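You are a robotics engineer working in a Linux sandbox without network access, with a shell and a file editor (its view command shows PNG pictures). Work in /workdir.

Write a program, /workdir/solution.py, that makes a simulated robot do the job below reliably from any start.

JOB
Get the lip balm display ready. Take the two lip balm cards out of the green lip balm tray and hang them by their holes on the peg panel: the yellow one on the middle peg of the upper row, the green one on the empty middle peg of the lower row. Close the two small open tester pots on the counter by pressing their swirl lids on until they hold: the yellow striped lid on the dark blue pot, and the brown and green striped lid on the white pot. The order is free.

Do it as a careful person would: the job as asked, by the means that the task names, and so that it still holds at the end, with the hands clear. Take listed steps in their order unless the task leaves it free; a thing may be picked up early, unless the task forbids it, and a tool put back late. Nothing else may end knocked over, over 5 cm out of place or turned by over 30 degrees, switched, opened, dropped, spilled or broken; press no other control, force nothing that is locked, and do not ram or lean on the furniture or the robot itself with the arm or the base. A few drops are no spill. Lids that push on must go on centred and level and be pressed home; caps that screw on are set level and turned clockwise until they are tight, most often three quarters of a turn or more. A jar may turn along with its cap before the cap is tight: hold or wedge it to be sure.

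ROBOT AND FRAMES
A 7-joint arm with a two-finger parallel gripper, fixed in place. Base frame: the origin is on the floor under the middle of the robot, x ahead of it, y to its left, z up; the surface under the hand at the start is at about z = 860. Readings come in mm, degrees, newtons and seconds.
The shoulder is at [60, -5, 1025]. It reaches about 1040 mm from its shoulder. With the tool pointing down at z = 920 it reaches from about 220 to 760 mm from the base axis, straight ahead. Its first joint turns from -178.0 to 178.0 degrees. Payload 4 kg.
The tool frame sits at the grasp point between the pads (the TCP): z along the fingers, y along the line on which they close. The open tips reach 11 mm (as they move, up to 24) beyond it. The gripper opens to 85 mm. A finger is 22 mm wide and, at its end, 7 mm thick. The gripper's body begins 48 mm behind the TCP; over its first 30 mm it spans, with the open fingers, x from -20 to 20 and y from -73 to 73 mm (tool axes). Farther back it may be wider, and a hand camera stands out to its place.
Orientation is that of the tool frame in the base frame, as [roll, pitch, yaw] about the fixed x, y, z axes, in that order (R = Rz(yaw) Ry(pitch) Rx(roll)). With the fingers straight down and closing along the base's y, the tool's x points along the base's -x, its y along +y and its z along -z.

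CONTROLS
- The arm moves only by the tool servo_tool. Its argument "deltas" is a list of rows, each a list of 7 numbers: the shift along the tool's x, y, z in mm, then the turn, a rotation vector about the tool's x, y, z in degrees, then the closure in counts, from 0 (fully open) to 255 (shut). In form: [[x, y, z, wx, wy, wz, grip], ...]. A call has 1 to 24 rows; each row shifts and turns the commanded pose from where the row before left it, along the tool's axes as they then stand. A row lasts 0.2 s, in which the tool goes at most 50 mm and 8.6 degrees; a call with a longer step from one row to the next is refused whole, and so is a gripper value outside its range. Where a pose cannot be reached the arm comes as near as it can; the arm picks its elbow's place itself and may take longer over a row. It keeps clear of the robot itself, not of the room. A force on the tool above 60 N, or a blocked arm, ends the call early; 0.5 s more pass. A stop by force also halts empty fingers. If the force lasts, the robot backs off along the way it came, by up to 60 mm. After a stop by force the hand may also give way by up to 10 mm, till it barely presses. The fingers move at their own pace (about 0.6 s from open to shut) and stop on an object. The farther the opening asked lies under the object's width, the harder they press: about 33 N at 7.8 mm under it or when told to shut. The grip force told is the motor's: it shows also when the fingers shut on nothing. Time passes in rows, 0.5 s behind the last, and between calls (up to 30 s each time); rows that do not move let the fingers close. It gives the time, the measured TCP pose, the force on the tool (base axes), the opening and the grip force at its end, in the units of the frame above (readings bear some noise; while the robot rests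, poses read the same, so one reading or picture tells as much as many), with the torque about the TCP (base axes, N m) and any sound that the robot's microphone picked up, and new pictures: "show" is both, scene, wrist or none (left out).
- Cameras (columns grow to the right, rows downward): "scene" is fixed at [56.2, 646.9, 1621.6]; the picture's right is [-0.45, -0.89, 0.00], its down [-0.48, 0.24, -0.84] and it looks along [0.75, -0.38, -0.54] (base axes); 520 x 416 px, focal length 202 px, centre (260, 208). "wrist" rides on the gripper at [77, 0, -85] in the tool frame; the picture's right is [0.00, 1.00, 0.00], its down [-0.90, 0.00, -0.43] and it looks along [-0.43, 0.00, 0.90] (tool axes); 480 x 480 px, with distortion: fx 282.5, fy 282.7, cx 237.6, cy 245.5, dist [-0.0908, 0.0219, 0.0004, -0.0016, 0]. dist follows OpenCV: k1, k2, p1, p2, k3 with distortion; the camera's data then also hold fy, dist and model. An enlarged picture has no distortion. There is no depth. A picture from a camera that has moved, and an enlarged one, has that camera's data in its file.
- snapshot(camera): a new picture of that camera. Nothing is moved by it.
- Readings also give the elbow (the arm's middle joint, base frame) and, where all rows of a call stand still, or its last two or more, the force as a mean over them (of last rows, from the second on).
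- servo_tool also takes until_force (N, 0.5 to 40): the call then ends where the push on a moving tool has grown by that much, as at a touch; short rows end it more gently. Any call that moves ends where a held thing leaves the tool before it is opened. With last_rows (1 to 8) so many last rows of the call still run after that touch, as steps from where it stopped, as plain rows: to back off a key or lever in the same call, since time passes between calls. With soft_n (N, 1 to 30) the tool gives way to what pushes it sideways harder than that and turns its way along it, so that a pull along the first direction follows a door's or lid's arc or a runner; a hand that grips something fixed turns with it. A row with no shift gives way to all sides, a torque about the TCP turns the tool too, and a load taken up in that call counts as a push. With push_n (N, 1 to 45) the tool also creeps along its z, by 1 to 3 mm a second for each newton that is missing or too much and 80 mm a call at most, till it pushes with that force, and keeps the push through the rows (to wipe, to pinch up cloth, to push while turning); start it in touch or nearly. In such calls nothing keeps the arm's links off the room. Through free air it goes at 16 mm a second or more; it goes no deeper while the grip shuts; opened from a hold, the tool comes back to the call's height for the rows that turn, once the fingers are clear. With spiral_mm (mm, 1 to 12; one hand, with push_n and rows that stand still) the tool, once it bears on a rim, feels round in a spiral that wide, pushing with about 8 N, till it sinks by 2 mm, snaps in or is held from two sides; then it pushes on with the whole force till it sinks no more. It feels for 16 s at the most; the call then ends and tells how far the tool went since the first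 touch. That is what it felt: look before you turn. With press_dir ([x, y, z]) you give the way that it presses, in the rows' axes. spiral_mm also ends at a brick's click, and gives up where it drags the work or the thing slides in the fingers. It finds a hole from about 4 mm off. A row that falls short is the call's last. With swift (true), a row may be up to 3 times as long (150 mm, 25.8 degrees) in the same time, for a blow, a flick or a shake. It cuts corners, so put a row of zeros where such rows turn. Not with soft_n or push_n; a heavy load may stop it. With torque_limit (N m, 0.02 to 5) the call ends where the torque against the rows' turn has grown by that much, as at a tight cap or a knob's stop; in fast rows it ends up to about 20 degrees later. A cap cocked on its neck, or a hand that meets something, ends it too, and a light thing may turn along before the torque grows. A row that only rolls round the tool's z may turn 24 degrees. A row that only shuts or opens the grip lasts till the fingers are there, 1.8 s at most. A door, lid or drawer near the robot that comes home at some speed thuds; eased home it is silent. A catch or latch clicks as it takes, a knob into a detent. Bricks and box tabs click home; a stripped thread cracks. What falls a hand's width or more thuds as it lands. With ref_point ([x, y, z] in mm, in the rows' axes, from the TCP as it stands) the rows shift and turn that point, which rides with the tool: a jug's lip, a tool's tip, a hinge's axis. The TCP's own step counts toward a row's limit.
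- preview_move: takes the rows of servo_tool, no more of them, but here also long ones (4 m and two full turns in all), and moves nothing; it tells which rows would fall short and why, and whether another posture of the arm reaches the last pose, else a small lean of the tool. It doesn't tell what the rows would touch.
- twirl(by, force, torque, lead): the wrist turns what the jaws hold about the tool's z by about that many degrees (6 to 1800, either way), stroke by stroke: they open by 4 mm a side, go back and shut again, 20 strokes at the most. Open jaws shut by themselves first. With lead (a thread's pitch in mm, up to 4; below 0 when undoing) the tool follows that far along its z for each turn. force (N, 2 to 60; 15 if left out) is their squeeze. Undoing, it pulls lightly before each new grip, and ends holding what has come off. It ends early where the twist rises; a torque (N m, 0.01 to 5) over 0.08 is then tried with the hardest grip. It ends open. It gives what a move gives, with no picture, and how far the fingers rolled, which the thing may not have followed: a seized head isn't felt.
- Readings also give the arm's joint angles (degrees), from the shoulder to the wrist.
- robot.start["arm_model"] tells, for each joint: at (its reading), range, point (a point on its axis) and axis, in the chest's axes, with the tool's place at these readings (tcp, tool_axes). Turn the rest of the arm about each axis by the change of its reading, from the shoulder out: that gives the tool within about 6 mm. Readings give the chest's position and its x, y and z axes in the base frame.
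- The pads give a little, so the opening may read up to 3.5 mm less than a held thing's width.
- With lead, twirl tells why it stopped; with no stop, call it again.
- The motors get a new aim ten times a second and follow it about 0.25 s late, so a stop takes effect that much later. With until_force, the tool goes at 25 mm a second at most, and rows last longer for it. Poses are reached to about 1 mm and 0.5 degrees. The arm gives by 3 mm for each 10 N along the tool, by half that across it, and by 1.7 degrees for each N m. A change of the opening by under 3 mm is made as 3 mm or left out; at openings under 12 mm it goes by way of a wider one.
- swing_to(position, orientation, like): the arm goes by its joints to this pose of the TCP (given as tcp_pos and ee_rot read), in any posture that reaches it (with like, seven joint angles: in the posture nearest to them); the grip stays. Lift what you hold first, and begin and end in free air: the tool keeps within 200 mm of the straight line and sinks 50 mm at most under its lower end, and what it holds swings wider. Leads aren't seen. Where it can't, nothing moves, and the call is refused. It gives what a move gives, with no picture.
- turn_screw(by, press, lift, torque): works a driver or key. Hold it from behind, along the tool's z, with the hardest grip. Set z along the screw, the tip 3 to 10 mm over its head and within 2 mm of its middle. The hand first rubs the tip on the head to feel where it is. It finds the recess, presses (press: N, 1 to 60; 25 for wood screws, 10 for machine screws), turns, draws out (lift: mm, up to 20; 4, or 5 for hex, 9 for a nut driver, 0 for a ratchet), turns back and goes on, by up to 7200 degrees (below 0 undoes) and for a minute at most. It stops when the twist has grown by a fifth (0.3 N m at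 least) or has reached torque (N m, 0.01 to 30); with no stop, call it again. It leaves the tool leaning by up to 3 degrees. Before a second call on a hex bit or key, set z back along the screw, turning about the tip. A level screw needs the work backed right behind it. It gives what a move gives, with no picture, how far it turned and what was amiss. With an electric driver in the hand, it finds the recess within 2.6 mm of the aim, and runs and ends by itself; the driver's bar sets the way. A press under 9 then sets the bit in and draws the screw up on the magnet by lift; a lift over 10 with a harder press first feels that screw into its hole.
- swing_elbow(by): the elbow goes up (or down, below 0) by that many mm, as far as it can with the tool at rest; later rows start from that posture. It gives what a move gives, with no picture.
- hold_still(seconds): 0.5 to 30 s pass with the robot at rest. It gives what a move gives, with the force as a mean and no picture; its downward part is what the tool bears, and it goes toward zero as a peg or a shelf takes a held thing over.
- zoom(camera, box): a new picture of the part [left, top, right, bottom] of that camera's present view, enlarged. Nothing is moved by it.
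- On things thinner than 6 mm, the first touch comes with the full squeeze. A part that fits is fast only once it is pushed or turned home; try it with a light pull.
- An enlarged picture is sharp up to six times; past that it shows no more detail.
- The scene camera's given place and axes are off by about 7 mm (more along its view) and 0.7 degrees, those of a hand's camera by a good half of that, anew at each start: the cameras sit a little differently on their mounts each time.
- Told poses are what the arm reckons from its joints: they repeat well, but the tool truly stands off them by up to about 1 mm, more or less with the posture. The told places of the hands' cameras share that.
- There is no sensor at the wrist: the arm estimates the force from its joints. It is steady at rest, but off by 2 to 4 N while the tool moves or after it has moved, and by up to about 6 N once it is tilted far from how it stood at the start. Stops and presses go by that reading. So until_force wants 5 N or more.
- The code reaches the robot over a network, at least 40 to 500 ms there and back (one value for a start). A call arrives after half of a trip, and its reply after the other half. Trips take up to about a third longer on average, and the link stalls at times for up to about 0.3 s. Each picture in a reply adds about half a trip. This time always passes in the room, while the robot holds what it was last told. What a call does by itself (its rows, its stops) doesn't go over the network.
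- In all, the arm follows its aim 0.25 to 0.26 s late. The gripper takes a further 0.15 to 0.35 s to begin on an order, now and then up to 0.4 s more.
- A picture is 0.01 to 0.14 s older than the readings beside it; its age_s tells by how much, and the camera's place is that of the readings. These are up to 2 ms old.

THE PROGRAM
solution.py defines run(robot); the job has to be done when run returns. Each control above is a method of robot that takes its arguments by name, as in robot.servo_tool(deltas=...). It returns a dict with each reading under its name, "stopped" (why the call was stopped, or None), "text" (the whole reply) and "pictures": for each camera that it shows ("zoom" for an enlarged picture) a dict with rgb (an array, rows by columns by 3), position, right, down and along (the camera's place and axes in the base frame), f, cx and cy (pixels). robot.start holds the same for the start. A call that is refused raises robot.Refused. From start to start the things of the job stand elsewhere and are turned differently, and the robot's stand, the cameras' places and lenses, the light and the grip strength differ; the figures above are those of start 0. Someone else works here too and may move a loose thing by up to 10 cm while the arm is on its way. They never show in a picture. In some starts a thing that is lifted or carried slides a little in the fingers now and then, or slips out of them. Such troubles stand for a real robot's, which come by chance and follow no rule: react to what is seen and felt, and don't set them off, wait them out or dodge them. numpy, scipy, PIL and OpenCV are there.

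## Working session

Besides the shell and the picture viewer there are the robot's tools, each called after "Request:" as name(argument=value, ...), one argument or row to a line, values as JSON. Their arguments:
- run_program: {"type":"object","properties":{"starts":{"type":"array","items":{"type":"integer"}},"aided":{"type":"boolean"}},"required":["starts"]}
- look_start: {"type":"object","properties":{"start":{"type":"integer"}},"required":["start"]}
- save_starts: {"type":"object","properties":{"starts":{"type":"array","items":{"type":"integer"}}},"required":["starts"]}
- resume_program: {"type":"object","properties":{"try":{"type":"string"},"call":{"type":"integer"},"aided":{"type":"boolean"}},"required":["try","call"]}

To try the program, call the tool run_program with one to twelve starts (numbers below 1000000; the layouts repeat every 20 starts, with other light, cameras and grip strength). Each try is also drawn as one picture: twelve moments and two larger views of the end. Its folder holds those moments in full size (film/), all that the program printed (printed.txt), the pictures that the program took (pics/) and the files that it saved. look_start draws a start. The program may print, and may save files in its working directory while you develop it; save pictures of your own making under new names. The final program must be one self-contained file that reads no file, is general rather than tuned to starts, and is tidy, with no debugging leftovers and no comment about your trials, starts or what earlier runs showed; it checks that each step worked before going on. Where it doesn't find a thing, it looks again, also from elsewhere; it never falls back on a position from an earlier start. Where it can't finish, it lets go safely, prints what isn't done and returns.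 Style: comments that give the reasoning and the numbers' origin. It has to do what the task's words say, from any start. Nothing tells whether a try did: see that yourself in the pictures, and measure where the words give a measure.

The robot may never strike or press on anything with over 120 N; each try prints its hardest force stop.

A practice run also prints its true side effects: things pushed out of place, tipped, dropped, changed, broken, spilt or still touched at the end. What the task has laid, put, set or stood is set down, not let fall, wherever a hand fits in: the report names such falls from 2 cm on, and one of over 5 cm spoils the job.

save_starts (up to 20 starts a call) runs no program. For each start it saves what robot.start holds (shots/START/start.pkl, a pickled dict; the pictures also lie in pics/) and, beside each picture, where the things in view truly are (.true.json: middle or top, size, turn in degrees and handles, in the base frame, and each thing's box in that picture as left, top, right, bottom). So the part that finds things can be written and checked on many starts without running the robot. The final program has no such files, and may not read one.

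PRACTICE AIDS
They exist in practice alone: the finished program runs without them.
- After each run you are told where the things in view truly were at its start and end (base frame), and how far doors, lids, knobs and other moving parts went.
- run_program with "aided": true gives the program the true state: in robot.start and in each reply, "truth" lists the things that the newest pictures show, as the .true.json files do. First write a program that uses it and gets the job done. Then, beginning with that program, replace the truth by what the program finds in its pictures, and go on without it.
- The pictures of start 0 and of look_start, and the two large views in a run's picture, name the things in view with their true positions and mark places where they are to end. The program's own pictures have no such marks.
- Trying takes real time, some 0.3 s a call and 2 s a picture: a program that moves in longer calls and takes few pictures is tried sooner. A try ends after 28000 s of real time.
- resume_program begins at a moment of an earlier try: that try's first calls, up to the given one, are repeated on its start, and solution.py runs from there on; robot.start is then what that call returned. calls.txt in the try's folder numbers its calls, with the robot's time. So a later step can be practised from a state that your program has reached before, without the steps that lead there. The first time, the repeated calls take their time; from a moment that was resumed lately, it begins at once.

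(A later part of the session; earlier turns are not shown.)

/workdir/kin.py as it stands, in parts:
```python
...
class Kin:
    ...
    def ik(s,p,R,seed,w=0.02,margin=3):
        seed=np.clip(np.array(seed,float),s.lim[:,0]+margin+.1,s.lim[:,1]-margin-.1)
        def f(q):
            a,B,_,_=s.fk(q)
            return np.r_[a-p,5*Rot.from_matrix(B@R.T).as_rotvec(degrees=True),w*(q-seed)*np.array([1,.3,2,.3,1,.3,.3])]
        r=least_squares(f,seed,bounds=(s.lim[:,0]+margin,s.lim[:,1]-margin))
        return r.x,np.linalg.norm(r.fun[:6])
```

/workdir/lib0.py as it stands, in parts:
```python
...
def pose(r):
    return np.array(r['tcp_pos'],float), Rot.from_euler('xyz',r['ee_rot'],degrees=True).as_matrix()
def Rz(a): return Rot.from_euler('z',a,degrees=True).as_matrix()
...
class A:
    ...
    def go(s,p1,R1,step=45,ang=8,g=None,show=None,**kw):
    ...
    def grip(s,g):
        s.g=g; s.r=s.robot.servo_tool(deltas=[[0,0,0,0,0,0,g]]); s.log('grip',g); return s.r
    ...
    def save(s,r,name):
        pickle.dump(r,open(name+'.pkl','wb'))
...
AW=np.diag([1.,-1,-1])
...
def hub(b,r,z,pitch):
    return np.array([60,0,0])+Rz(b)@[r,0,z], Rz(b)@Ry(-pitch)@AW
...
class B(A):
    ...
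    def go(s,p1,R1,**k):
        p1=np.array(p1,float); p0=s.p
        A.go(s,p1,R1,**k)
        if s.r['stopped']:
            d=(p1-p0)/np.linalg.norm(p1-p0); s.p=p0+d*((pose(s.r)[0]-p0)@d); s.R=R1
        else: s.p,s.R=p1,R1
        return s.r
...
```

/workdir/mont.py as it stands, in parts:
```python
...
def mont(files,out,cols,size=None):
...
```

```bash
cd /workdir; cat kin.py lib0.py aided.py dev.py mont.py
```

```text
import numpy as np
from scipy.spatial.transform import Rotation as Rot
from scipy.optimize import least_squares
class Kin:
    def __init__(s,start):
        m=start['arm_model']; s.q0=np.array(m['at']); s.lim=np.array(m['range'])
        C=np.array(start['chest axes']).T; c=np.array(start['chest position'])
        s.pt=np.array(m['point'])@C.T+c; s.ax=np.array(m['axis'])@C.T
        s.ax/=np.linalg.norm(s.ax,axis=1)[:,None]
        s.tcp=C@np.array(m['tcp'])+c; s.R0=Rot.from_matrix(C@np.array(m['tool_axes']).T).as_matrix()
    def fk(s,q):
        R=np.eye(3);t=np.zeros(3);P=[];Ax=[]
        Rs=Rot.from_rotvec(s.ax*np.radians(np.array(q)-s.q0)[:,None]).as_matrix()
        for i in range(7):
            P.append(R@s.pt[i]+t);Ax.append(R@s.ax[i])
            t=t+R@(s.pt[i]-Rs[i]@s.pt[i]);R=R@Rs[i]
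        return R@s.tcp+t,R@s.R0,np.array(P),np.array(Ax)
    def ik(s,p,R,seed,w=0.02,margin=3):
        seed=np.clip(np.array(seed,float),s.lim[:,0]+margin+.1,s.lim[:,1]-margin-.1)
        def f(q):
            a,B,_,_=s.fk(q)
            return np.r_[a-p,5*Rot.from_matrix(B@R.T).as_rotvec(degrees=True),w*(q-seed)*np.array([1,.3,2,.3,1,.3,.3])]
        r=least_squares(f,seed,bounds=(s.lim[:,0]+margin,s.lim[:,1]-margin))
        return r.x,np.linalg.norm(r.fun[:6])
import numpy as np, cv2, pickle
from scipy.spatial.transform import Rotation as Rot
def pose(r):
    return np.array(r['tcp_pos'],float), Rot.from_euler('xyz',r['ee_rot'],degrees=True).as_matrix()
def Rz(a): return Rot.from_euler('z',a,degrees=True).as_matrix()
def Ry(a): return Rot.from_euler('y',a,degrees=True).as_matrix()
def Rx(a): return Rot.from_euler('x',a,degrees=True).as_matrix()
DOWN=np.diag([-1.,1,-1])
class A:
    def __init__(s,robot):
        s.robot=robot; s.r=robot.start; s.g=0; s.n=0
    def rows(s,p1,R1,step=45,ang=8,g=None):
        p0,R0=pose(s.r)
        w=Rot.from_matrix(R0.T@R1).as_rotvec(degrees=True)
        d=np.array(p1,float)-p0
        n=int(max(1,np.ceil(np.linalg.norm(d)/step),np.ceil(np.linalg.norm(w)/ang)))
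        out=[];R=R0
        for i in range(n):
            out.append([*(R.T@d/n),*(w/n),s.g]); R=R@Rot.from_rotvec(w/n,degrees=True).as_matrix()
        return [[float(v) for v in r] for r in out]
    def go(s,p1,R1,step=45,ang=8,g=None,show=None,**kw):
        if g is not None: s.g=g
        rows=s.rows(p1,R1,step,ang)
        while rows:
            k=dict(kw)
            if show and len(rows)<=24: k['show']=show
            s.r=s.robot.servo_tool(deltas=rows[:24],**k); rows=rows[24:]
            if s.r['stopped']: break
        s.log('go',p1)
        return s.r
    def log(s,*a):
        r=s.r
        print(*a,'->',r['tcp_pos'],r['ee_rot'],'F',r['ft_force'],'M',r['moment'],'w',r['grip_width'],r['gripper_force'],'q',r['joint angles'],'t',r['time_s'],r['stopped'])
    def grip(s,g):
        s.g=g; s.r=s.robot.servo_tool(deltas=[[0,0,0,0,0,0,g]]); s.log('grip',g); return s.r
    def swing(s,p,R,like=None):
        kw={} if like is None else {'like':[float(v) for v in like]}
        s.r=s.robot.swing_to(position=[float(v) for v in p],orientation=[float(v) for v in Rot.from_matrix(R).as_euler('xyz',degrees=True)],**kw); s.log('swing',p); return s.r
    def save(s,r,name):
        pickle.dump(r,open(name+'.pkl','wb'))
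    def snap(s,name,cam='wrist'):
        r=s.robot.snapshot(camera=cam); s.save(r,name); return r
    def zoom(s,name,box,cam='wrist'):
        r=s.robot.zoom(camera=cam,box=[int(v) for v in box]); s.save(r,name); return r
AW=np.diag([1.,-1,-1])
def project(c,P):
    P=np.atleast_2d(np.array(P,float))-c['position']
    x=P@c['right'];y=P@c['down'];z=P@c['along']
    x=x/z;y=y/z
    if 'dist' in c:
        k1,k2,p1,p2,k3=c['dist'];r2=x*x+y*y;g=1+k1*r2+k2*r2*r2+k3*r2**3
        x,y=x*g+2*p1*x*y+p2*(r2+2*x*x),y*g+p1*(r2+2*y*y)+2*p2*x*y
    return np.c_[c['cx']+c['f']*x,c['cy']+c.get('fy',c['f'])*y]
def look_pose(target,dist,R):
    along=R@np.array([-0.4315,0,0.9021]); cam=np.array(target,float)-dist*along
    return cam-R@np.array([77,0,-85.])
def zoom_at(a,name,P,half,cam=None):
    c=cam or a.r['pictures']['wrist']; u,v=project(c,P)[0]
    u=np.clip(u,half,480-half);v=np.clip(v,half,480-half)
    return a.zoom(name,[u-half,v-half,u+half,v+half])
def like(p): 
    b=np.degrees(np.arctan2(p[1],p[0]-60)); return [b,20,0,95,0,50,-b]
import warnings; warnings.simplefilter('ignore')
def hub(b,r,z,pitch):
    return np.array([60,0,0])+Rz(b)@[r,0,z], Rz(b)@Ry(-pitch)@AW
def swing_ik(a,K,p,R,fwd):
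    b=np.degrees(np.arctan2(p[1],p[0]-60))
    q,e=K.ik(np.array(p,float),R,[b,10,0,110,0,-45 if fwd else 70,0]); print('ik',q.round(1),round(e,2))
    return a.swing(p,R,q)
def tr(r,name):
    return [(t['centre'],t['yaw'],t['tilt']) for t in r['truth'] if t['name']==name]
def scene_zoom(a,name,P,half=43):
    u,v=project(a.robot.start['pictures']['scene'],P)[0]
    return a.zoom(name,[u-half,v-half*.8,u+half,v+half*.8],'scene')
def extra(r):
    print('   ',[l for l in r['text'].split('\n') if l.split(':')[0] not in ('time_s','tcp_pos','ee_rot','ft_force','moment','grip_width','gripper_force','joint angles','elbow','chest position','chest axes') and not l.startswith('joints allow')], [k for k in r if k not in ('stopped','text','time_s','tcp_pos','ee_rot','ft_force','moment','grip_width','gripper_force','joint angles','elbow','chest position','chest axes','pictures','truth','mean force',"joints allow a turn about the tool's z of")])
class B(A):
    def __init__(s,robot):
        A.__init__(s,robot); s.p,s.R=pose(s.r)
    def log(s,*a):
        r=s.r
        print(*[np.round(x,1) if isinstance(x,np.ndarray) else x for x in a],'->',r['tcp_pos'],r['ee_rot'],'F',r['ft_force'],'w',r['grip_width'],'t',r['time_s'],(r['stopped'] or '')[:90],('HEARD '+r['heard']) if 'heard' in r else '')
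    def rows(s,p1,R1,step=45,ang=8,g=None):
        p0,R0=s.p,s.R
        w=Rot.from_matrix(R0.T@R1).as_rotvec(degrees=True)
        d=np.array(p1,float)-p0
        n=int(max(1,np.ceil(np.linalg.norm(d)/step),np.ceil(np.linalg.norm(w)/ang)))
        out=[];R=R0
        for i in range(n):
            out.append([*(R.T@d/n),*(w/n),s.g]); R=R@Rot.from_rotvec(w/n,degrees=True).as_matrix()
        return [[float(v) for v in r] for r in out]
    def go(s,p1,R1,**k):
        p1=np.array(p1,float); p0=s.p
        A.go(s,p1,R1,**k)
        if s.r['stopped']:
            d=(p1-p0)/np.linalg.norm(p1-p0); s.p=p0+d*((pose(s.r)[0]-p0)@d); s.R=R1
        else: s.p,s.R=p1,R1
        return s.r
    def swing(s,p,R,like=None):
        A.swing(s,p,R,like); s.p,s.R=np.array(p,float),R
    def settle(s,p,R,n=6,tol=0.25):
        for i in range(n):
            q,Q=pose(s.r); e=p-q
            if np.linalg.norm(e)<tol: break
            s.go(s.p+e,s.R)

def swing_ik(a,K,p,R,fwd):
    b=np.degrees(np.arctan2(p[1],p[0]-60))
    q,e=K.ik(np.array(p,float),R,[b,10,0,110,0,-45 if fwd else 70,0]); print('ik',q.round(1),round(e,2))
    q0=np.array(a.r['joint angles'])
    if (q0[5]<0)!=fwd and abs(q0[4])<20:
        pm,Rm,_,_=K.fk((q0+q)/2); a.swing(pm,Rm,(q0+q)/2)
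    return a.swing(p,R,q)
def swing_ik(a,K,p,R,fwd):
    b=np.degrees(np.arctan2(p[1],p[0]-60))
    q0=np.array(a.r['joint angles'])
    if fwd or (q0[5]<0):
        a.go(p,R,step=25,ang=6); print('POSTURE',a.r['joint angles']); return
    q,e=K.ik(np.array(p,float),R,[b,10,0,110,0,-45 if fwd else 70,0]); print('ik',q.round(1),round(e,2))
    try: a.swing(p,R,q)
    except a.robot.Refused as x: print('REFUSED',x); a.go(p,R)
    print('posture',a.r['joint angles'])
def bearing(p): return np.degrees(np.arctan2(p[1],p[0]-60))
def run(robot):
    a=B(robot);K=Kin(robot.start);a.g=0
    T={};out=open('log.txt','w',buffering=1)
    import sys; sys.stdout=out
    def see(r):
        for t in r.get('truth',[]):
            c=t.get('centre',t.get('top'))
            if t['name'].endswith('lip balm') and c[2]>1100 and not a.hold: continue
            if t['name'].endswith('lip balm') and a.hold and np.linalg.norm(np.array(c)-pose(a.r)[0])>80 and c[2]>1100: continue
            T[t['name']]=(np.array(c),t.get('yaw',0)+90,t.get('tilt',0))
        return r
    a.hold=None;n=[0]
    def keep(r,name):
        n[0]+=1; r=dict(r); r['arm']={k:a.r[k] for k in ('tcp_pos','ee_rot','grip_width','joint angles')}; a.save(r,'%02d_%s'%(n[0],name)); see(r)
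        if a.hold and a.hold in T:
            p,R=pose(a.r); c,y,t=T[a.hold]; print('INHAND',name,a.r['time_s'],(R.T@(c-p)).round(1),y,t,a.r['grip_width'],a.r['gripper_force'])
        return r
    def snap(name): return keep(robot.snapshot(camera='wrist'),name)
    W=robot.start['pictures']['wrist']
    def cam():
        p,R=pose(a.r);p0,R0=pose(robot.start);Q=R@R0.T
        return dict(W,position=p+Q@(W['position']-p0),right=Q@W['right'],down=Q@W['down'],along=Q@W['along'])
    def zoom(name,P,half):
        u,v=project(cam(),P)[0];u=np.clip(u,half,480-half);v=np.clip(v,half,480-half)
        return keep(robot.zoom(camera='wrist',box=[int(u-half),int(v-half),int(u-half)+2*half,int(v-half)+2*half]),name)
    def ok(p,R,fwd=False): return K.ik(np.array(p,float),R,[bearing(p),10,0,110,0,-45 if fwd else 70,0])[1]<.3
    see(robot.start)
    for b in (-35,10,55):
        swing_ik(a,K,*hub(b,385,1220,22),False); snap('survey')
    print(T)
    yaw=T['upper middle peg'][1]; F=Rz(yaw); pb=bearing(T['upper middle peg'][0])
    b=bearing(T['mint lip balm'][0])
    swing_ik(a,K,*hub(b,400,1150,0),False)
    swing_ik(a,K,*hub(b,560,1380,105),True); snap('panel0')
    up=T['upper middle peg'][0]-F@[69.5,0,-7.4]; lo=up-[0,0,180]
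    a.go(up+F@[-200,0,10],F@Ry(-105)@AW); snap('panel1'); keep(robot.zoom(camera='wrist',box=[100,170,380,450]),'fingers')
    R=F@Ry(-90)@AW
    for nm,tip in (('up',up),('lo',lo)):
        for k,y in enumerate((-35,35)):
            a.go(tip+F@[-55,y,-40],R); zoom('tip'+nm,tip,40)
    swing_ik(a,K,*hub(pb,560,1250,90),True)
    ax=F@np.array([np.cos(np.radians(35)),0,-np.sin(np.radians(35))])
    for name,tip in (('lemon lip balm',up),('mint lip balm',lo)):
      for attempt in range(2):
        swing_ik(a,K,*hub(pb,400,1100,0),False)
        c,y,_=T[name]; R=Rz(y)@Ry(-25)@AW
        swing_ik(a,K,look_pose([c[0],c[1],864],260,R),R,False); a.grip(85); snap('cardlook')
        for i in range(4):
            c,y,_=T[name]; R=Rz(y)@AW; G=np.array([c[0],c[1],0])+R@[-35,0,0]
            a.go(G+[0,0,950],R); snap('cardhover')
            if np.linalg.norm(T[name][0]-c)>2: print('MOVED',name,c,T[name]); continue
            a.go(G+[0,0,887],R,step=15,until_force=8); snap('cardpre')
            if np.linalg.norm(T[name][0]-c)<2: break
            print('MOVED',name,c,T[name]); a.go(G+[0,0,950],R); snap('cardhover')
        a.grip(124); a.hold=name; snap('cardgrip')
        a.go(G+[0,0,960],R,step=20); snap('cardlift')
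        a.go(G+R@[-40,0,0]+[0,0,1020],R@Ry(5))
        swing_ik(a,K,*hub(pb,400,1100,0),False); snap('cardhub')
        if a.r['gripper_force']<1.5: a.hold=None; print('LOST',T[name]); swing_ik(a,K,*hub(pb,560,1250,90),True) if a.r['joint angles'][5]<0 else 0; swing_ik(a,K,*hub(pb,400,1100,0),False);swing_ik(a,K,*hub(b,385,1220,22),False); snap('lost'); print('LOST',T[name]); continue
        swing_ik(a,K,*hub(pb,560,1250,90),True)
        H=np.array([83.5,0,23.5]); R=F@Ry(-90+8)@AW
        def at(P,R,**k): return a.go(P-R@H,R,**k)
        at(tip-F@[25,0,25],R,step=25); snap('cardfront'); zoom('tipheld',tip,40)
        if a.r['gripper_force']<1.5: a.hold=None; print('LOST',T[name]); swing_ik(a,K,*hub(pb,560,1250,90),True) if a.r['joint angles'][5]<0 else 0; swing_ik(a,K,*hub(pb,400,1100,0),False);swing_ik(a,K,*hub(b,385,1220,22),False); snap('lost'); print('LOST',T[name]); continue
        at(tip-8*ax,R,step=10); snap('cardnear')
        at(tip+13*ax,R,step=3)
        at(tip+F@[50,0,-7.9],F@Ry(-90)@AW,step=6,ang=2); snap('cardon')
        a.grip(60); a.hold=None
        a.go(a.p-F@[110,0,0],a.R,step=20); r=snap('cardhung'); print('HUNG',name,tr(r,name),tip)
        swing_ik(a,K,*hub(pb,560,1250,90),True); break
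    swing_ik(a,K,*hub(pb,400,1100,0),False)
    for lid,pot in (('lemon swirl lid','lemon lip balm tester'),('mint swirl lid','mint lip balm tester')):
      for attempt in range(2):
        tilt=next(t for t in (0,6,12,18) if all(ok([*T[x][0][:2],886],Rz(bearing(T[x][0]))@Ry(t)@AW) for x in (lid,pot)))
        def ori(x): return Rz(yaw if np.hypot(T[x][0][0]-60,T[x][0][1])>280 else bearing(T[x][0]))@Ry(tilt)@AW
        a.grip(100)
        for x in (pot,lid):
            c=T[x][0];R=ori(x)
            swing_ik(a,K,np.array([c[0],c[1],990])-R@[10,0,0],R,False); snap('look_'+x.replace(' ',''));zoom('lookz_'+x.replace(' ',''),T[x][0],40)
        for i in range(4):
            c=T[lid][0];R=ori(lid);G=np.array([c[0],c[1],862.7])-R@[0,0,23.5]
            a.go(G+[0,0,45],R); zoom('lidhover',c,50)
            if np.linalg.norm(T[lid][0]-c)>2: print('MOVED',lid,c,T[lid]); continue
            a.go(G,R,step=10,until_force=8); zoom('lidpre',c,50);snap('x')
            if np.linalg.norm(T[lid][0]-c)<2: break
            print('MOVED',lid,c,T[lid]); a.go(G+[0,0,100],R); snap('x')
        a.grip(255);a.hold=lid; zoom('lidgrip',c,50)
        a.go(G+[0,0,70],R,step=15);print('SAID',a.r['stopped'],a.r.get('heard')); zoom('lidlift',c+[0,0,70],50)
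        for i in range(4):
            c=T[pot][0];R=ori(pot);G=np.array([c[0],c[1],862.7])-R@[0,0,23.5]
            if i==0: swing_ik(a,K,G+[0,0,70],R,False)
            a.go(G+[0,0,45],R,step=15); zoom('pothover',c+[0,0,20],70)
            if np.linalg.norm(T[pot][0]-c)<2: break
            print('MOVED',pot,c,T[pot])
        if a.r['grip_width']<20: a.hold=None; print('LOST'); a.go(G+[0,0,150],R); snap('lost'); continue
        a.go(G+[0,0,17],R,step=5); zoom('potnear',c+[0,0,12],50)
        a.go(G,R,step=1,until_force=6); heard=None
        for i in range(10):
            a.go(a.p-[0,0,3],R,step=1.5); heard=a.r.get('heard')
            if heard or a.r['ft_force'][2]>48: break
        print('PRESS',heard,a.r['ft_force'],pose(a.r)[0]-G)
        a.go(G+[0,0,10],R,step=5); zoom('potpressed',c+[0,0,12],50)
        a.go(G+[0,0,18],R,step=5); zoom('potpull',c+[0,0,20],50)
        a.go(G+[0,0,9.5],R,step=3); a.grip(100); a.hold=None; a.go(G+[0,0,100],R); zoom('done',c+[0,0,12],50); print('CLOSED',T[lid],T[pot]); break
    out.close(); sys.stdout=sys.__stdout__
import pickle,numpy as np,cv2,json,glob
from lib0 import *
np.set_printoptions(precision=2,suppress=True,linewidth=200)
def L(run,n):
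    d=glob.glob(f'runs/{run}_*')[0]
    r=pickle.load(open(f'{d}/{n}.pkl','rb')); return list(r['pictures'].values())[-1]
def LR(run,n):
    d=glob.glob(f'runs/{run}_*')[0]
    return pickle.load(open(f'{d}/{n}.pkl','rb'))
def ray(c,u,v):
    d=c['along']+c['right']*(u-c['cx'])/c['f']+c['down']*(v-c['cy'])/c['f']; return d/np.linalg.norm(d)
def tri(obs):
    A=np.zeros((3,3));b=np.zeros(3)
    for c,u,v in obs:
        d=ray(c,u,v);M=np.eye(3)-np.outer(d,d);A+=M;b+=M@c['position']
    X=np.linalg.solve(A,b);return X,[project(c,X)[0]-[u,v] for c,u,v in obs]
import sys,cv2,numpy as np
def mont(files,out,cols,size=None):
    ims=[cv2.imread(f) if isinstance(f,str) else f for f in files]
    if size: ims=[cv2.resize(i,size,interpolation=cv2.INTER_AREA) for i in ims]
    h=max(i.shape[0] for i in ims);w=max(i.shape[1] for i in ims)
    rows=(len(ims)+cols-1)//cols
    M=np.zeros((rows*h,cols*w,3),np.uint8)
    for k,i in enumerate(ims):
        M[k//cols*h:k//cols*h+i.shape[0],k%cols*w:k%cols*w+i.shape[1]]=i
    cv2.imwrite(out,M)
if __name__=='__main__':
    mont(sys.argv[3:],sys.argv[1],int(sys.argv[2]))
```

```bash
cd /workdir; ls runs/015_start6 | grep -v pkl; ls runs/015_start6/film; sed -n 1,60p runs/015_start6/calls.txt | cut -c1-150; sed -n '/cardlift 49.1/,/cardgrip 69.6/p' runs/015_start6/log.txt | cut -c1-200
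```

```text
calls.txt
film
film.png
log.txt
pics
printed.txt
solution.py
00_0s.png
01_21s.png
02_32s.png
03_53s.png
04_74s.png
05_93s.png
06_106s.png
07_129s.png
08_153s.png
09_180s.png
10_202s.png
11_229s.png
1 8.5 s swing_to
2 8.6 s snapshot
3 11.5 s swing_to
4 11.6 s snapshot
5 14.4 s swing_to
6 14.6 s snapshot
7 16.6 s swing_to
8 21.0 s servo_tool
9 21.1 s snapshot
10 22.6 s servo_tool
11 22.8 s snapshot
12 23.0 s zoom
13 24.6 s servo_tool
14 24.8 s zoom
15 25.9 s servo_tool
16 26.0 s zoom
17 27.7 s servo_tool
18 27.9 s zoom
19 29.0 s servo_tool
20 29.1 s zoom
21 32.0 s servo_tool
22 35.8 s servo_tool
23 39.8 s swing_to
24 41.2 s servo_tool
25 41.3 s snapshot
26 42.9 s servo_tool
27 43.0 s snapshot
28 46.3 s servo_tool
29 46.4 s snapshot
30 47.5 s servo_tool
31 47.6 s snapshot
32 49.1 s servo_tool
33 49.3 s snapshot
34 50.5 s servo_tool
35 53.2 s swing_to
36 53.4 s snapshot
37 54.7 s swing_to
38 56.3 s swing_to
39 56.4 s snapshot
40 58.1 s swing_to
41 61.3 s swing_to
42 62.7 s servo_tool
43 62.8 s snapshot
44 64.3 s servo_tool
45 64.5 s snapshot
46 67.7 s servo_tool
47 67.8 s snapshot
48 69.6 s servo_tool
49 69.8 s snapshot
50 71.3 s servo_tool
51 71.4 s snapshot
52 72.5 s servo_tool
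53 74.4 s swing_to
54 74.5 s snapshot
55 78.4 s servo_tool
56 80.7 s servo_tool
57 80.8 s snapshot
58 81.0 s zoom
59 82.5 s servo_tool
60 82.7 s snapshot
INHAND cardlift 49.1 [36.1  0.6  6.7] 1.0 0 46.4 5.2
go [ 429.   335.7 1020. ] -> [428.8, 335.2, 1019.9] [180.0, -4.8, 1.1] F [0.7, -1.3, 0.7] w 46.4 t 50.5  
ik [10.4 11.9  0.  83.  -0.  85.1  0.2] 0.0
swing [ 453.2   73.3 1100. ] -> [462.2, 111.0, 1088.2] [179.4, -0.7, 8.7] F [-0.1, -0.8, -0.6] w 43.3 t 53.2 the held thing left the tool; the commanded pose is now the measured one HEARD thud
posture [14.4, 14.0, -1.8, 82.4, 1.1, 82.9, -7.5]
INHAND cardhub 53.2 [ 44.7  -8.1 208.7] 3.0 0 43.3 0.1
LOST (array([508., 124., 880.]), 3.0, 0)
ik [10.4 11.9  0.  83.  -0.  85.1  0.2] 0.0
swing [ 453.2   73.3 1100. ] -> [452.5, 73.5, 1100.1] [180.0, 0.0, 10.4] F [-0.3, -1.2, -1.8] w 43.3 t 54.7  
posture [9.9, 11.9, -0.6, 83.1, 0.1, 85.1, -0.1]
ik [27.7 -5.3  0.1 83.7 -0.1 79.6  0.2] 0.0
swing [ 400.3  180.1 1220. ] -> [400.5, 180.3, 1220.4] [179.8, -21.8, 27.9] F [-1.9, -1.0, -1.2] w 43.3 t 56.3  
posture [26.9, -5.1, -0.8, 83.4, 0.1, 79.9, 0.2]
LOST (array([508., 124., 880.]), 3.0, 0)
ik [10.4 11.9  0.  83.  -0.  85.1  0.2] 0.0
swing [ 453.2   73.3 1100. ] -> [453.7, 73.4, 1099.4] [-179.9, 0.2, 10.7] F [-0.3, 1.0, 0.7] w 43.3 t 58.1  
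posture [11.7, 12.1, 1.8, 82.9, -0.5, 85.2, 0.8]
ik [ 21.2   4.4  -0.6 114.   12.7  38.5 -27.1] 0.0
swing [ 476.7  122.4 1014.4] -> [476.3, 122.1, 1014.5] [-179.8, -24.9, 2.9] F [-1.5, -1.5, -1.0] w 43.3 t 61.3  
posture [21.0, 4.4, -0.6, 114.0, 12.3, 38.6, -26.7]
grip 85 -> [476.4, 122.0, 1014.7] [-179.8, -24.9, 2.9] F [-1.7, -1.4, -0.9] w 57.1 t 62.7  
go [473.  122.2 950. ] -> [473.1, 122.4, 949.9] [-179.7, 0.1, 3.0] F [-0.8, -1.1, -0.5] w 57.1 t 64.3  
go [473.  122.2 887. ] -> [473.4, 122.2, 887.0] [-179.8, 0.1, 3.0] F [0.8, -1.9, 0.7] w 57.1 t 67.7  
grip 124 -> [473.2, 122.1, 887.2] [179.9, 0.0, 3.0] F [-0.8, -0.9, 0.8] w 46.4 t 69.6  
INHAND cardgrip 69.6 [34.9 -0.1  7.2] 3.0 0 46.4 5.4
```

```bash
cd /workdir; python3 - <<'E'
from dev import *
from mont import mont
import glob
fs=sorted(glob.glob('runs/015_start3/*.pkl')); print([f.split('/')[-1][:-4] for f in fs][10:36])
ims=[]
for f in fs:
    n=f.split('/')[-1][:-4]
    if any(k in n for k in ('cardgrip','cardhub','cardfront','lost')):
        r=pickle.load(open(f,'rb')); c=list(r['pictures'].values())[-1]; im=c['rgb'][:,:,::-1].copy(); cv2.putText(im,n,(5,25),0,.8,(0,0,255),2); ims.append(im)
mont(ims[:12],'v/a.png',4,(320,320))
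E
```

```text
['11_cardlook', '12_cardhover', '13_cardpre', '14_cardgrip', '15_cardlift', '16_cardhub', '17_cardfront', '18_tipheld', '19_lost', '20_cardlook', '21_cardhover', '22_cardpre', '23_cardgrip', '24_cardlift', '25_cardhub', '26_lost', '27_cardlook', '28_cardhover', '29_cardpre', '30_cardgrip', '31_cardlift', '32_cardhub', '33_cardfront', '34_tipheld', '35_lost', '36_cardlook']
```

View /workdir/v/a.png

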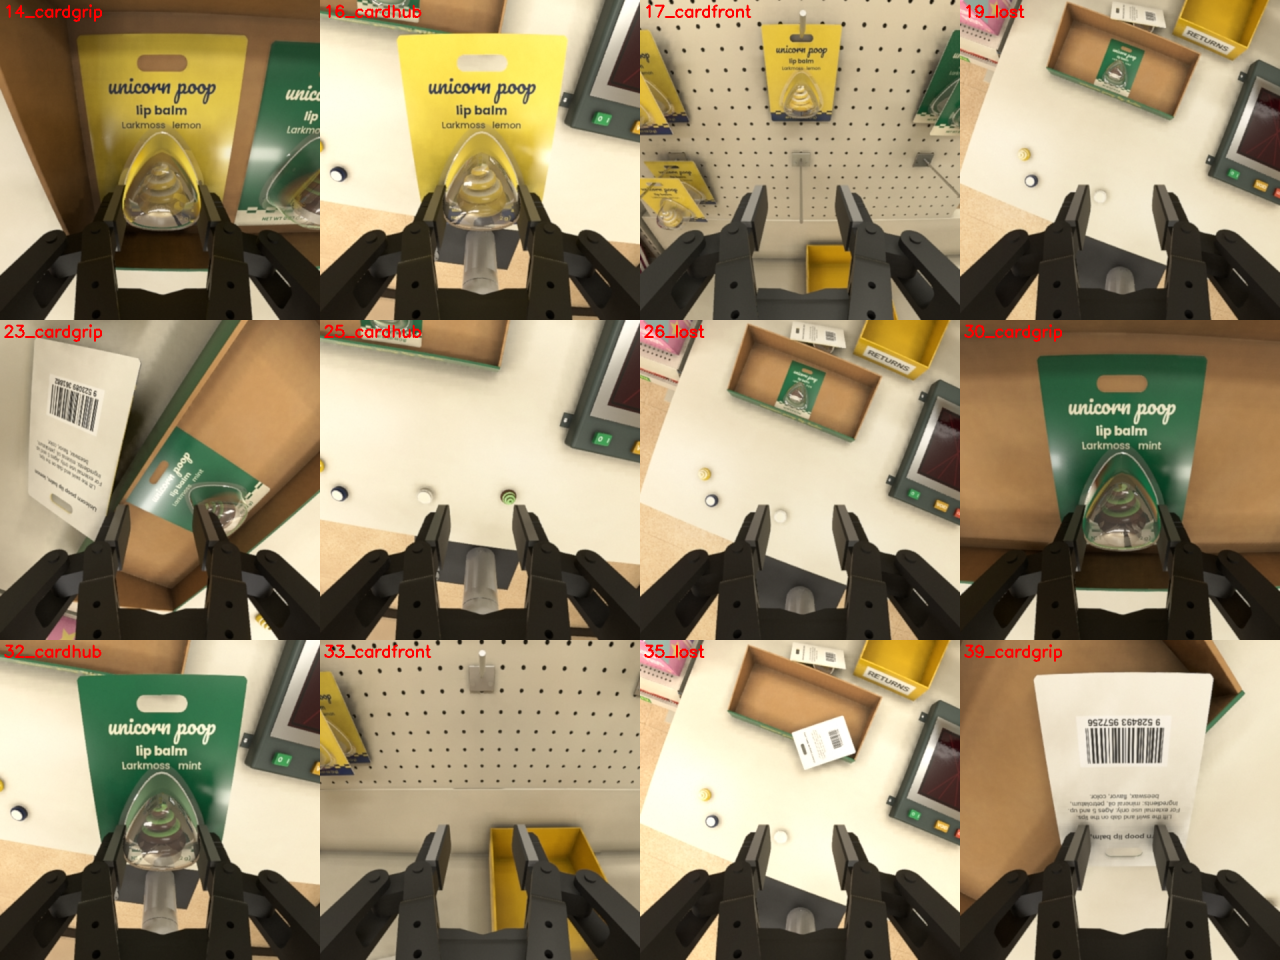

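```bash
cd /workdir; cat runs/015_start6/printed.txt | tail -30 | cut -c1-400; python3 -c "
import pickle
r=pickle.load(open('runs/015_start3/19_lost.pkl','rb'))
for t in r['truth']: print(t)
" | cut -c1-250
```

```text
{'name': 'lemon lip balm', 'centre': [760.0, 234.0, 883.0], 'size': [90.0, 125.0, 33.0], 'yaw': -161.0, 'tilt': 149, 'foot_top_z': [840.0, 926.0]}
{'name': 'upper middle peg', 'top': [918.0, 160.0, 1360.0], 'size': [6.0, 136.0], 'yaw': -90.0}
{'name': 'mint lip balm', 'centre': [648.0, 235.0, 880.0], 'size': [90.0, 125.0, 33.0], 'yaw': -89.0, 'tilt': 0, 'foot_top_z': [863.0, 896.0]}
{'name': 'lower middle peg', 'top': [895.0, 160.0, 1180.0], 'size': [6.0, 90.0], 'yaw': -90.0}
{'name': 'lemon lip balm tester', 'centre': [304.0, 339.0, 866.0], 'size': [32.0, 32.0, 13.0], 'yaw': -153.0, 'tilt': 0, 'foot_top_z': [860.0, 873.0]}
{'name': 'mint lip balm tester', 'centre': [333.0, 162.0, 866.0], 'size': [32.0, 32.0, 13.0], 'yaw': 135.0, 'tilt': 0, 'foot_top_z': [860.0, 873.0]}
{'name': 'mint swirl lid', 'centre': [360.0, 0.0, 873.0], 'size': [32.0, 32.0, 27.0], 'yaw': -90.0, 'tilt': 0, 'foot_top_z': [860.0, 887.0]}
{'name': 'price checker switch', 'centre': [506.0, -112.0, 899.0], 'handles': [[506.0, -123.0, 901.0], [506.0, -103.0, 905.0]], 'moves': 'turns', 'axis': [1.0, 0.0, 0.0], 'pivot': [506.0, -112.0, 897.0], 'now': 12.0, 'shut_open': [-12.0, 12.0]}
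{'name': 'lemon swirl lid', 'centre': [360.0, 380.0, 873.0], 'size': [32.0, 32.0, 27.0], 'yaw': -90.0, 'tilt': 0, 'foot_top_z': [860.0, 887.0]}
{'name': 'lip balm tray', 'centre': [648.0, 230.0, 890.0], 'size': [320.0, 150.0, 60.0], 'yaw': -90.0, 'tilt': 0, 'foot_top_z': [860.0, 920.0]}
```

```bash
cd /workdir; for s in 6 3 2; do echo == $s; sed -n '/INHAND potnear/,/PRESS/p' runs/015_start$s/log.txt | cut -c1-125; done
```

```text
== 6
INHAND potnear 159.3 [ 0.5  1.2 12.9] 0.0 0 32.3 19.8
go [239.  363.  886.2] -> [238.9, 362.8, 896.6] [180.0, -0.1, 0.1] F [-1.4, -2.7, -0.5] w 32.3 t 161.9 stopped in row 8: the 
go [239.  363.  893.6] -> [239.1, 363.3, 896.5] [-179.9, -0.1, 0.1] F [-1.5, -3.0, 5.2] w 32.3 t 162.9  
go [239.  363.  890.6] -> [239.3, 363.5, 896.4] [-179.8, -0.2, 0.1] F [-2.4, -3.5, 11.4] w 32.3 t 163.9  
go [239.  363.  887.6] -> [239.3, 363.7, 896.3] [-179.6, -0.3, 0.1] F [-2.1, -4.7, 17.2] w 32.3 t 165.0  
go [239.  363.  884.6] -> [239.4, 364.2, 895.7] [-179.6, -0.4, 0.1] F [-2.6, -5.9, 20.6] w 32.3 t 166.0  
go [239.  363.  881.6] -> [239.7, 364.1, 889.8] [-179.6, -0.4, 0.0] F [-1.1, -2.7, 18.4] w 32.3 t 167.0  HEARD snap
PRESS snap [-1.1, -2.7, 18.4] [0.7 1.1 3.6]
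INHAND potnear 215.8 [-0.8  1.3 12.8] -39.0 0 32.3 20.9
go [381.  209.  886.2] -> [380.9, 209.2, 897.2] [180.0, 0.0, 0.1] F [-0.7, -1.5, 2.1] w 32.3 t 218.4 stopped in row 8: the fo
go [381.  209.  894.2] -> [381.3, 209.4, 897.1] [180.0, -0.1, 0.1] F [-1.9, -1.7, 7.0] w 32.3 t 219.4  
go [381.  209.  891.2] -> [381.3, 209.6, 897.0] [180.0, -0.3, 0.1] F [-2.2, -2.5, 13.6] w 32.3 t 220.4  
go [381.  209.  888.2] -> [381.5, 209.6, 896.9] [-179.8, -0.3, 0.1] F [-3.6, -2.1, 19.5] w 32.3 t 221.4  
go [381.  209.  885.2] -> [381.8, 209.6, 895.7] [-179.9, -0.4, 0.2] F [-6.4, -3.5, 24.8] w 32.3 t 222.5  HEARD snap
PRESS snap [-6.4, -3.5, 24.8] [0.8 0.6 9.5]
== 3
INHAND potnear 194.3 [-0.  -0.8 13.2] 0.0 0 32.4 31.4
go [304.  339.  886.2] -> [304.0, 339.2, 899.9] [179.8, 0.0, -0.1] F [1.1, -1.3, 1.7] w 32.4 t 196.9 stopped in row 8: the fo
go [304.  339.  896.9] -> [304.2, 339.4, 899.9] [179.8, 0.0, -0.1] F [0.5, -2.2, 7.4] w 32.4 t 198.0  
go [304.  339.  893.9] -> [304.3, 339.9, 899.7] [179.7, 0.0, -0.1] F [-0.1, -2.9, 13.5] w 32.4 t 199.2  
go [304.  339.  890.9] -> [304.6, 340.2, 899.7] [179.9, -0.1, -0.1] F [0.2, -2.4, 18.7] w 32.4 t 200.3  
go [304.  339.  887.9] -> [305.0, 340.8, 899.7] [179.8, -0.2, -0.1] F [-0.5, -3.1, 24.2] w 32.4 t 201.4  
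go [304.  339.  884.9] -> [305.0, 341.4, 899.1] [179.9, -0.4, -0.1] F [-0.1, -4.0, 29.2] w 32.4 t 202.6  
go [304.  339.  881.9] -> [305.3, 341.6, 898.7] [-180.0, -0.4, -0.1] F [-1.1, -3.7, 33.7] w 32.4 t 203.7  
go [304.  339.  878.9] -> [305.6, 342.3, 898.4] [179.9, -0.4, -0.1] F [-1.6, -4.2, 37.9] w 32.4 t 204.9  
go [304.  339.  875.9] -> [305.8, 342.7, 898.4] [179.9, -0.6, -0.1] F [-1.0, -5.1, 43.5] w 32.4 t 206.0  
go [304.  339.  872.9] -> [305.6, 341.5, 886.7] [-179.7, -0.4, -0.1] F [-1.4, -2.9, 28.1] w 32.4 t 207.2  HEARD snap
PRESS snap [-1.4, -2.9, 28.1] [1.6 2.5 0.5]
INHAND potnear 238.3 [ 0.1 -0.8 12.6] 0.0 0 32.4 31.9
go [333.  162.  886.2] -> [333.4, 162.6, 899.1] [-179.9, 0.1, -0.1] F [2.2, 0.3, 1.8] w 32.4 t 240.9 stopped in row 8: the fo
go [333.  162.  896.1] -> [333.7, 162.8, 899.0] [-180.0, 0.0, -0.2] F [1.3, -0.1, 8.4] w 32.4 t 242.1  
go [333.  162.  893.1] -> [333.9, 163.0, 899.0] [-180.0, -0.1, -0.2] F [1.4, -0.6, 15.0] w 32.4 t 243.2  
go [333.  162.  890.1] -> [334.2, 162.6, 898.9] [-180.0, -0.1, -0.2] F [-0.2, 0.3, 22.2] w 32.4 t 244.3  
go [333.  162.  887.1] -> [334.7, 162.9, 898.6] [180.0, -0.3, -0.2] F [0.5, -1.3, 28.8] w 32.4 t 245.5  
go [333.  162.  884.1] -> [335.8, 163.5, 898.5] [-179.9, -0.4, -0.2] F [0.1, -0.2, 35.4] w 32.4 t 246.7  
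go [333.  162.  881.1] -> [336.6, 163.8, 898.4] [-179.8, -0.6, -0.1] F [0.6, -0.5, 39.6] w 32.4 t 247.8  
go [333.  162.  878.1] -> [338.1, 164.0, 891.9] [-179.7, -0.7, -0.2] F [1.2, -0.9, 31.4] w 33.6 t 248.9  
go [333.  162.  875.1] -> [338.1, 164.1, 891.8] [-179.8, -0.8, -0.2] F [-0.7, -0.7, 38.7] w 33.6 t 250.1  
go [333.  162.  872.1] -> [338.1, 164.1, 891.6] [180.0, -0.8, -0.2] F [-1.5, -1.0, 43.7] w 33.6 t 251.2  
go [333.  162.  869.1] -> [338.2, 164.2, 891.4] [179.8, -0.8, -0.2] F [-2.7, -1.5, 50.8] w 33.6 t 252.3  
PRESS None [-2.7, -1.5, 50.8] [5.2 2.2 5.2]
== 2
INHAND potnear 131.7 [ 0.1  0.1 13. ] -45.0 0 32.3 41.9
go [343.  -37.  886.2] -> [343.2, -37.3, 897.3] [179.9, -0.1, -45.1] F [1.5, 1.6, 1.1] w 32.3 t 133.8 stopped in row 7: the f
go [343.  -37.  894.3] -> [343.6, -37.3, 897.2] [179.9, -0.1, -45.1] F [0.9, 1.5, 8.1] w 32.3 t 134.8  
go [343.  -37.  891.3] -> [343.7, -37.1, 897.0] [-180.0, -0.2, -45.1] F [0.4, 2.1, 15.6] w 32.3 t 135.7  
go [343.  -37.  888.3] -> [344.0, -37.1, 896.9] [-179.9, -0.3, -45.1] F [-1.2, 2.2, 23.0] w 32.3 t 136.7  
go [343.  -37.  885.3] -> [344.0, -36.9, 895.9] [-180.0, -0.2, -45.1] F [-2.6, 2.0, 29.0] w 32.3 t 137.6  HEARD snap
PRESS snap [-2.6, 2.0, 29.0] [1.  0.1 9.7]
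INHAND potnear 160.4 [ 1.1 -0.1 13.2] -36.0 0 31.9 41.4
go [ 404.  -175.   886.2] -> [404.5, -175.1, 899.9] [179.7, 0.0, -45.0] F [1.3, 1.4, 1.4] w 31.9 t 162.2 stopped in row 6: th
go [ 404.  -175.   896.9] -> [404.9, -175.3, 899.9] [179.9, 0.0, -45.0] F [0.6, 1.6, 6.9] w 31.9 t 163.2  
go [ 404.  -175.   893.9] -> [405.2, -175.5, 899.7] [180.0, -0.2, -45.0] F [0.7, 1.3, 13.1] w 31.9 t 164.1  
go [ 404.  -175.   890.9] -> [405.8, -175.5, 899.7] [179.9, -0.3, -45.0] F [-0.2, 1.7, 19.1] w 31.9 t 165.1  
go [ 404.  -175.   887.9] -> [406.3, -176.0, 899.5] [-180.0, -0.5, -45.0] F [0.6, 2.5, 24.2] w 31.9 t 166.0  
go [ 404.  -175.   884.9] -> [407.4, -176.6, 899.5] [179.9, -0.7, -45.0] F [1.2, 1.9, 29.0] w 31.9 t 167.0  
go [ 404.  -175.   881.9] -> [408.1, -177.1, 898.9] [179.8, -0.8, -45.0] F [0.1, 1.1, 34.2] w 31.9 t 167.9  
go [ 404.  -175.   878.9] -> [408.5, -178.2, 898.1] [179.6, -1.1, -45.0] F [0.9, 0.5, 38.4] w 31.9 t 168.9  
go [ 404.  -175.   875.9] -> [409.2, -178.9, 897.6] [179.6, -1.2, -45.0] F [0.5, 0.0, 42.9] w 32.3 t 169.8  
go [ 404.  -175.   872.9] -> [410.0, -179.2, 897.2] [179.5, -1.4, -45.0] F [-0.1, 0.1, 48.0] w 32.3 t 170.8  
go [ 404.  -175.   869.9] -> [410.7, -179.9, 896.4] [179.8, -1.8, -45.0] F [0.1, -0.6, 52.9] w 32.8 t 171.8  
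PRESS None [0.1, -0.6, 52.9] [ 6.7 -4.9 10.2]
```

```bash
cd /workdir; ls runs/012_start13 runs/013_start13 runs/014_start13 | grep -v pkl | tr '\n' ' '; grep -hE "grip |HEARD|INHAND cardgrip" runs/012_start13/log.txt runs/012_start13/printed.txt runs/013_start13/log.txt runs/014_start13/printed.txt 2>/dev/null | cut -c1-200 | head -40; cat runs/014_start13/solution.py | tail -25
```

```text
runs/012_start13: calls.txt film film.png log.txt pics printed.txt solution.py  runs/013_start13: calls.txt film film.png log.txt pics printed.txt solution.py  runs/014_start13: calls.txt film film.png pics printed.txt solution.py grip 85 -> [547.2, 286.8, 1014.3] [-180.0, -24.7, 0.9] F [-1.5, -0.4, 2.0] w 57.3 t 49.0 
grip 255 -> [543.3, 286.3, 887.6] [180.0, -0.3, 1.1] F [-0.9, -0.6, 3.1] w 42.1 t 58.0 
INHAND cardgrip 58.0 [34.7 -0.   7.8] 1.0 0 42.1
grip 60 -> [825.6, 109.9, 1276.0] [-165.3, -89.8, -14.6] F [-1.8, 0.3, 0.4] w 65.5 t 82.2 
grip 85 -> [547.2, 184.5, 1013.7] [-179.8, -25.0, 0.8] F [-2.0, 1.0, 1.2] w 56.4 t 95.5 
grip 255 -> [543.0, 184.8, 887.1] [180.0, -0.2, 1.0] F [0.1, -0.2, 0.5] w 0.0 t 104.1 
INHAND cardgrip 104.1 [ 42.  -57.5   7.2] -2.0 0 0.0
grip 85 -> [553.1, 244.1, 1014.6] [-179.9, -25.0, -2.0] F [-0.1, 1.3, 1.3] w 56.4 t 117.1 
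grip 255 -> [549.8, 244.2, 887.7] [179.9, -0.2, -1.9] F [-1.4, 1.3, 3.5] w 40.7 t 126.0 
INHAND cardgrip 126.0 [34.2  0.1  7.8] -2.0 0 40.7
grip 60 -> [825.2, 109.8, 1095.3] [159.1, -89.9, 21.1] F [-2.9, 0.5, 1.0] w 65.5 t 152.2 
grip 100 -> [456.6, 54.3, 1099.5] [-180.0, -0.1, 7.7] F [-1.2, 0.6, 1.7] w 51.5 t 162.7 
grip 255 -> [310.0, 330.3, 886.1] [-179.9, 0.1, -0.2] F [0.1, 0.0, 1.7] w 32.4 t 179.2 
INHAND lidgrip 179.2 [ 0.   0.3 12.1] 0.0 0 32.4
grip 100 -> [199.9, 211.0, 895.3] [179.9, 0.0, 56.2] F [-0.5, -1.0, 1.1] w 52.0 t 204.2 
grip 100 -> [199.7, 211.1, 986.6] [179.9, 0.0, 56.2] F [-0.3, 0.6, -0.1] w 52.0 t 207.5 
grip 255 -> [315.2, -51.1, 886.1] [-180.0, 12.0, -11.3] F [-1.1, -0.6, 2.3] w 32.9 t 222.3 
INHAND lidgrip 222.3 [-2.7 -0.1 12.9] -1.0 1 32.9
grip 100 -> [220.9, 9.4, 894.2] [179.9, 11.9, 3.2] F [-0.8, -0.2, 1.0] w 52.0 t 247.3 
    q,e=K.ik(np.array(p,float),R,[b,10,0,110,0,-45 if fwd else 70,0]); print('ik',q.round(1),round(e,2))
    q0=np.array(a.r['joint angles'])
    if (q0[5]<0)!=fwd and abs(q0[4])<20:
        pm,Rm,_,_=K.fk((q0+q)/2); a.swing(pm,Rm,(q0+q)/2)
    return a.swing(p,R,q)
def swing_ik(a,K,p,R,fwd):
    b=np.degrees(np.arctan2(p[1],p[0]-60))
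    q0=np.array(a.r['joint angles'])
    if fwd or (q0[5]<0):
        a.go(p,R,step=25,ang=6); print('POSTURE',a.r['joint angles']); return
    q,e=K.ik(np.array(p,float),R,[b,10,0,110,0,-45 if fwd else 70,0]); print('ik',q.round(1),round(e,2))
    try: a.swing(p,R,q)
    except a.robot.Refused as x: print('REFUSED',x); a.go(p,R)
    print('posture',a.r['joint angles'])
def run(robot):
    a=B(robot)
    def g(n):
        r=robot.servo_tool(deltas=[[0,0,0,0,0,0,n]]); a.r=r;a.g=n; print(n,round(85*(1-n/255),1),r['grip_width'],r['gripper_force'],r['time_s'],end=' | ')
    for n in (97,107,117,127): g(n)
    print()
    for m in (104,108,111,114,117,120,123):
        g(85);g(m);print()
    g(85);g(117)
    a.go(a.p+[0,0,60],a.R,step=20,show='wrist');print(a.r['gripper_force'],tr(a.r,'lemon lip balm'))
    a.go(a.p+[-50,0,60],a.R@Ry(40),step=20,show='wrist');print(a.r['gripper_force'],tr(a.r,'lemon lip balm'))
```

```bash
cd /workdir; cat > exp_common.py <<'E'
def bearing(p): return np.degrees(np.arctan2(p[1],p[0]-60))
class X:
    def __init__(s,robot):
        s.robot=robot; s.a=B(robot); s.K=Kin(robot.start); s.T={}; s.see(robot.start); s.n=0
        s.out=open('log.txt','w',buffering=1)
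        import sys; sys.stdout=s.out
    def end(s):
        import sys; sys.stdout=sys.__stdout__; s.out.close()
    def see(s,r):
        for t in r.get('truth',[]):
            c=t.get('centre',t.get('top'))
            if t['name'].endswith('lip balm') and c[2]>1100: continue
            s.T[t['name']]=(np.array(c),t.get('yaw',0)+90,t.get('tilt',0))
    def snap(s,name=None):
        r=s.robot.snapshot(camera='wrist'); s.see(r)
        if name: s.n+=1; r=dict(r); r['arm']={k:s.a.r[k] for k in ('tcp_pos','ee_rot','grip_width','joint angles')}; s.a.save(r,'%02d_%s'%(s.n,name))
        return r
    def swing(s,p,R):
        q,e=s.K.ik(np.array(p,float),R,[bearing(p),10,0,110,0,70,0])
        try: s.a.swing(p,R,q)
        except s.robot.Refused as x: print('REFUSED',x); s.a.go(p,R)
    def inhand(s,name,tag=''):
        p,R=pose(s.a.r); c,y,t=s.T[name]; print('INHAND',tag,s.a.r['time_s'],(R.T@(c-p)).round(1),y,t,s.a.r['grip_width'],s.a.r['gripper_force'],s.a.r.get('heard'))
    def to_card(s,name,z=887):
        a=s.a
        for i in range(4):
            c,y,_=s.T[name]; R=Rz(y)@AW; G=np.array([c[0],c[1],0])+R@[-35,0,0]
            a.g=85
            if i==0 and np.linalg.norm(a.p-G-[0,0,950])>150: s.swing(G+[0,0,955],R)
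            a.go(G+[0,0,950],R); a.grip(85); s.snap()
            if np.linalg.norm(s.T[name][0]-c)>2: continue
            a.go(G+[0,0,z],R,step=15,until_force=8); s.snap()
            if np.linalg.norm(s.T[name][0]-c)<2: break
            a.go(G+[0,0,950],R)
        return G,R
E
cat > e1.py <<'E'
def run(robot):
    x=X(robot);a=x.a
    x.swing(*hub(10,385,1220,22)); x.snap()
    k=int(abs(robot.start['tcp_pos'][0]*10+robot.start['pictures']['wrist']['f']*1000))
    res=[]
    for name,g in (('lemon lip balm',129),('mint lip balm',134)):
        G,R=x.to_card(name); a.grip(g); r=robot.hold_still(seconds=3); res.append((name,g,r['grip_width'],r['gripper_force'],r.get('heard'),a.r.get('heard')))
        a.grip(85); a.go(G+[0,0,950],R)
    x.end(); print(res)
E
cat kin.py lib0.py exp_common.py e1.py > solution.py
```

```text
(no output)
```

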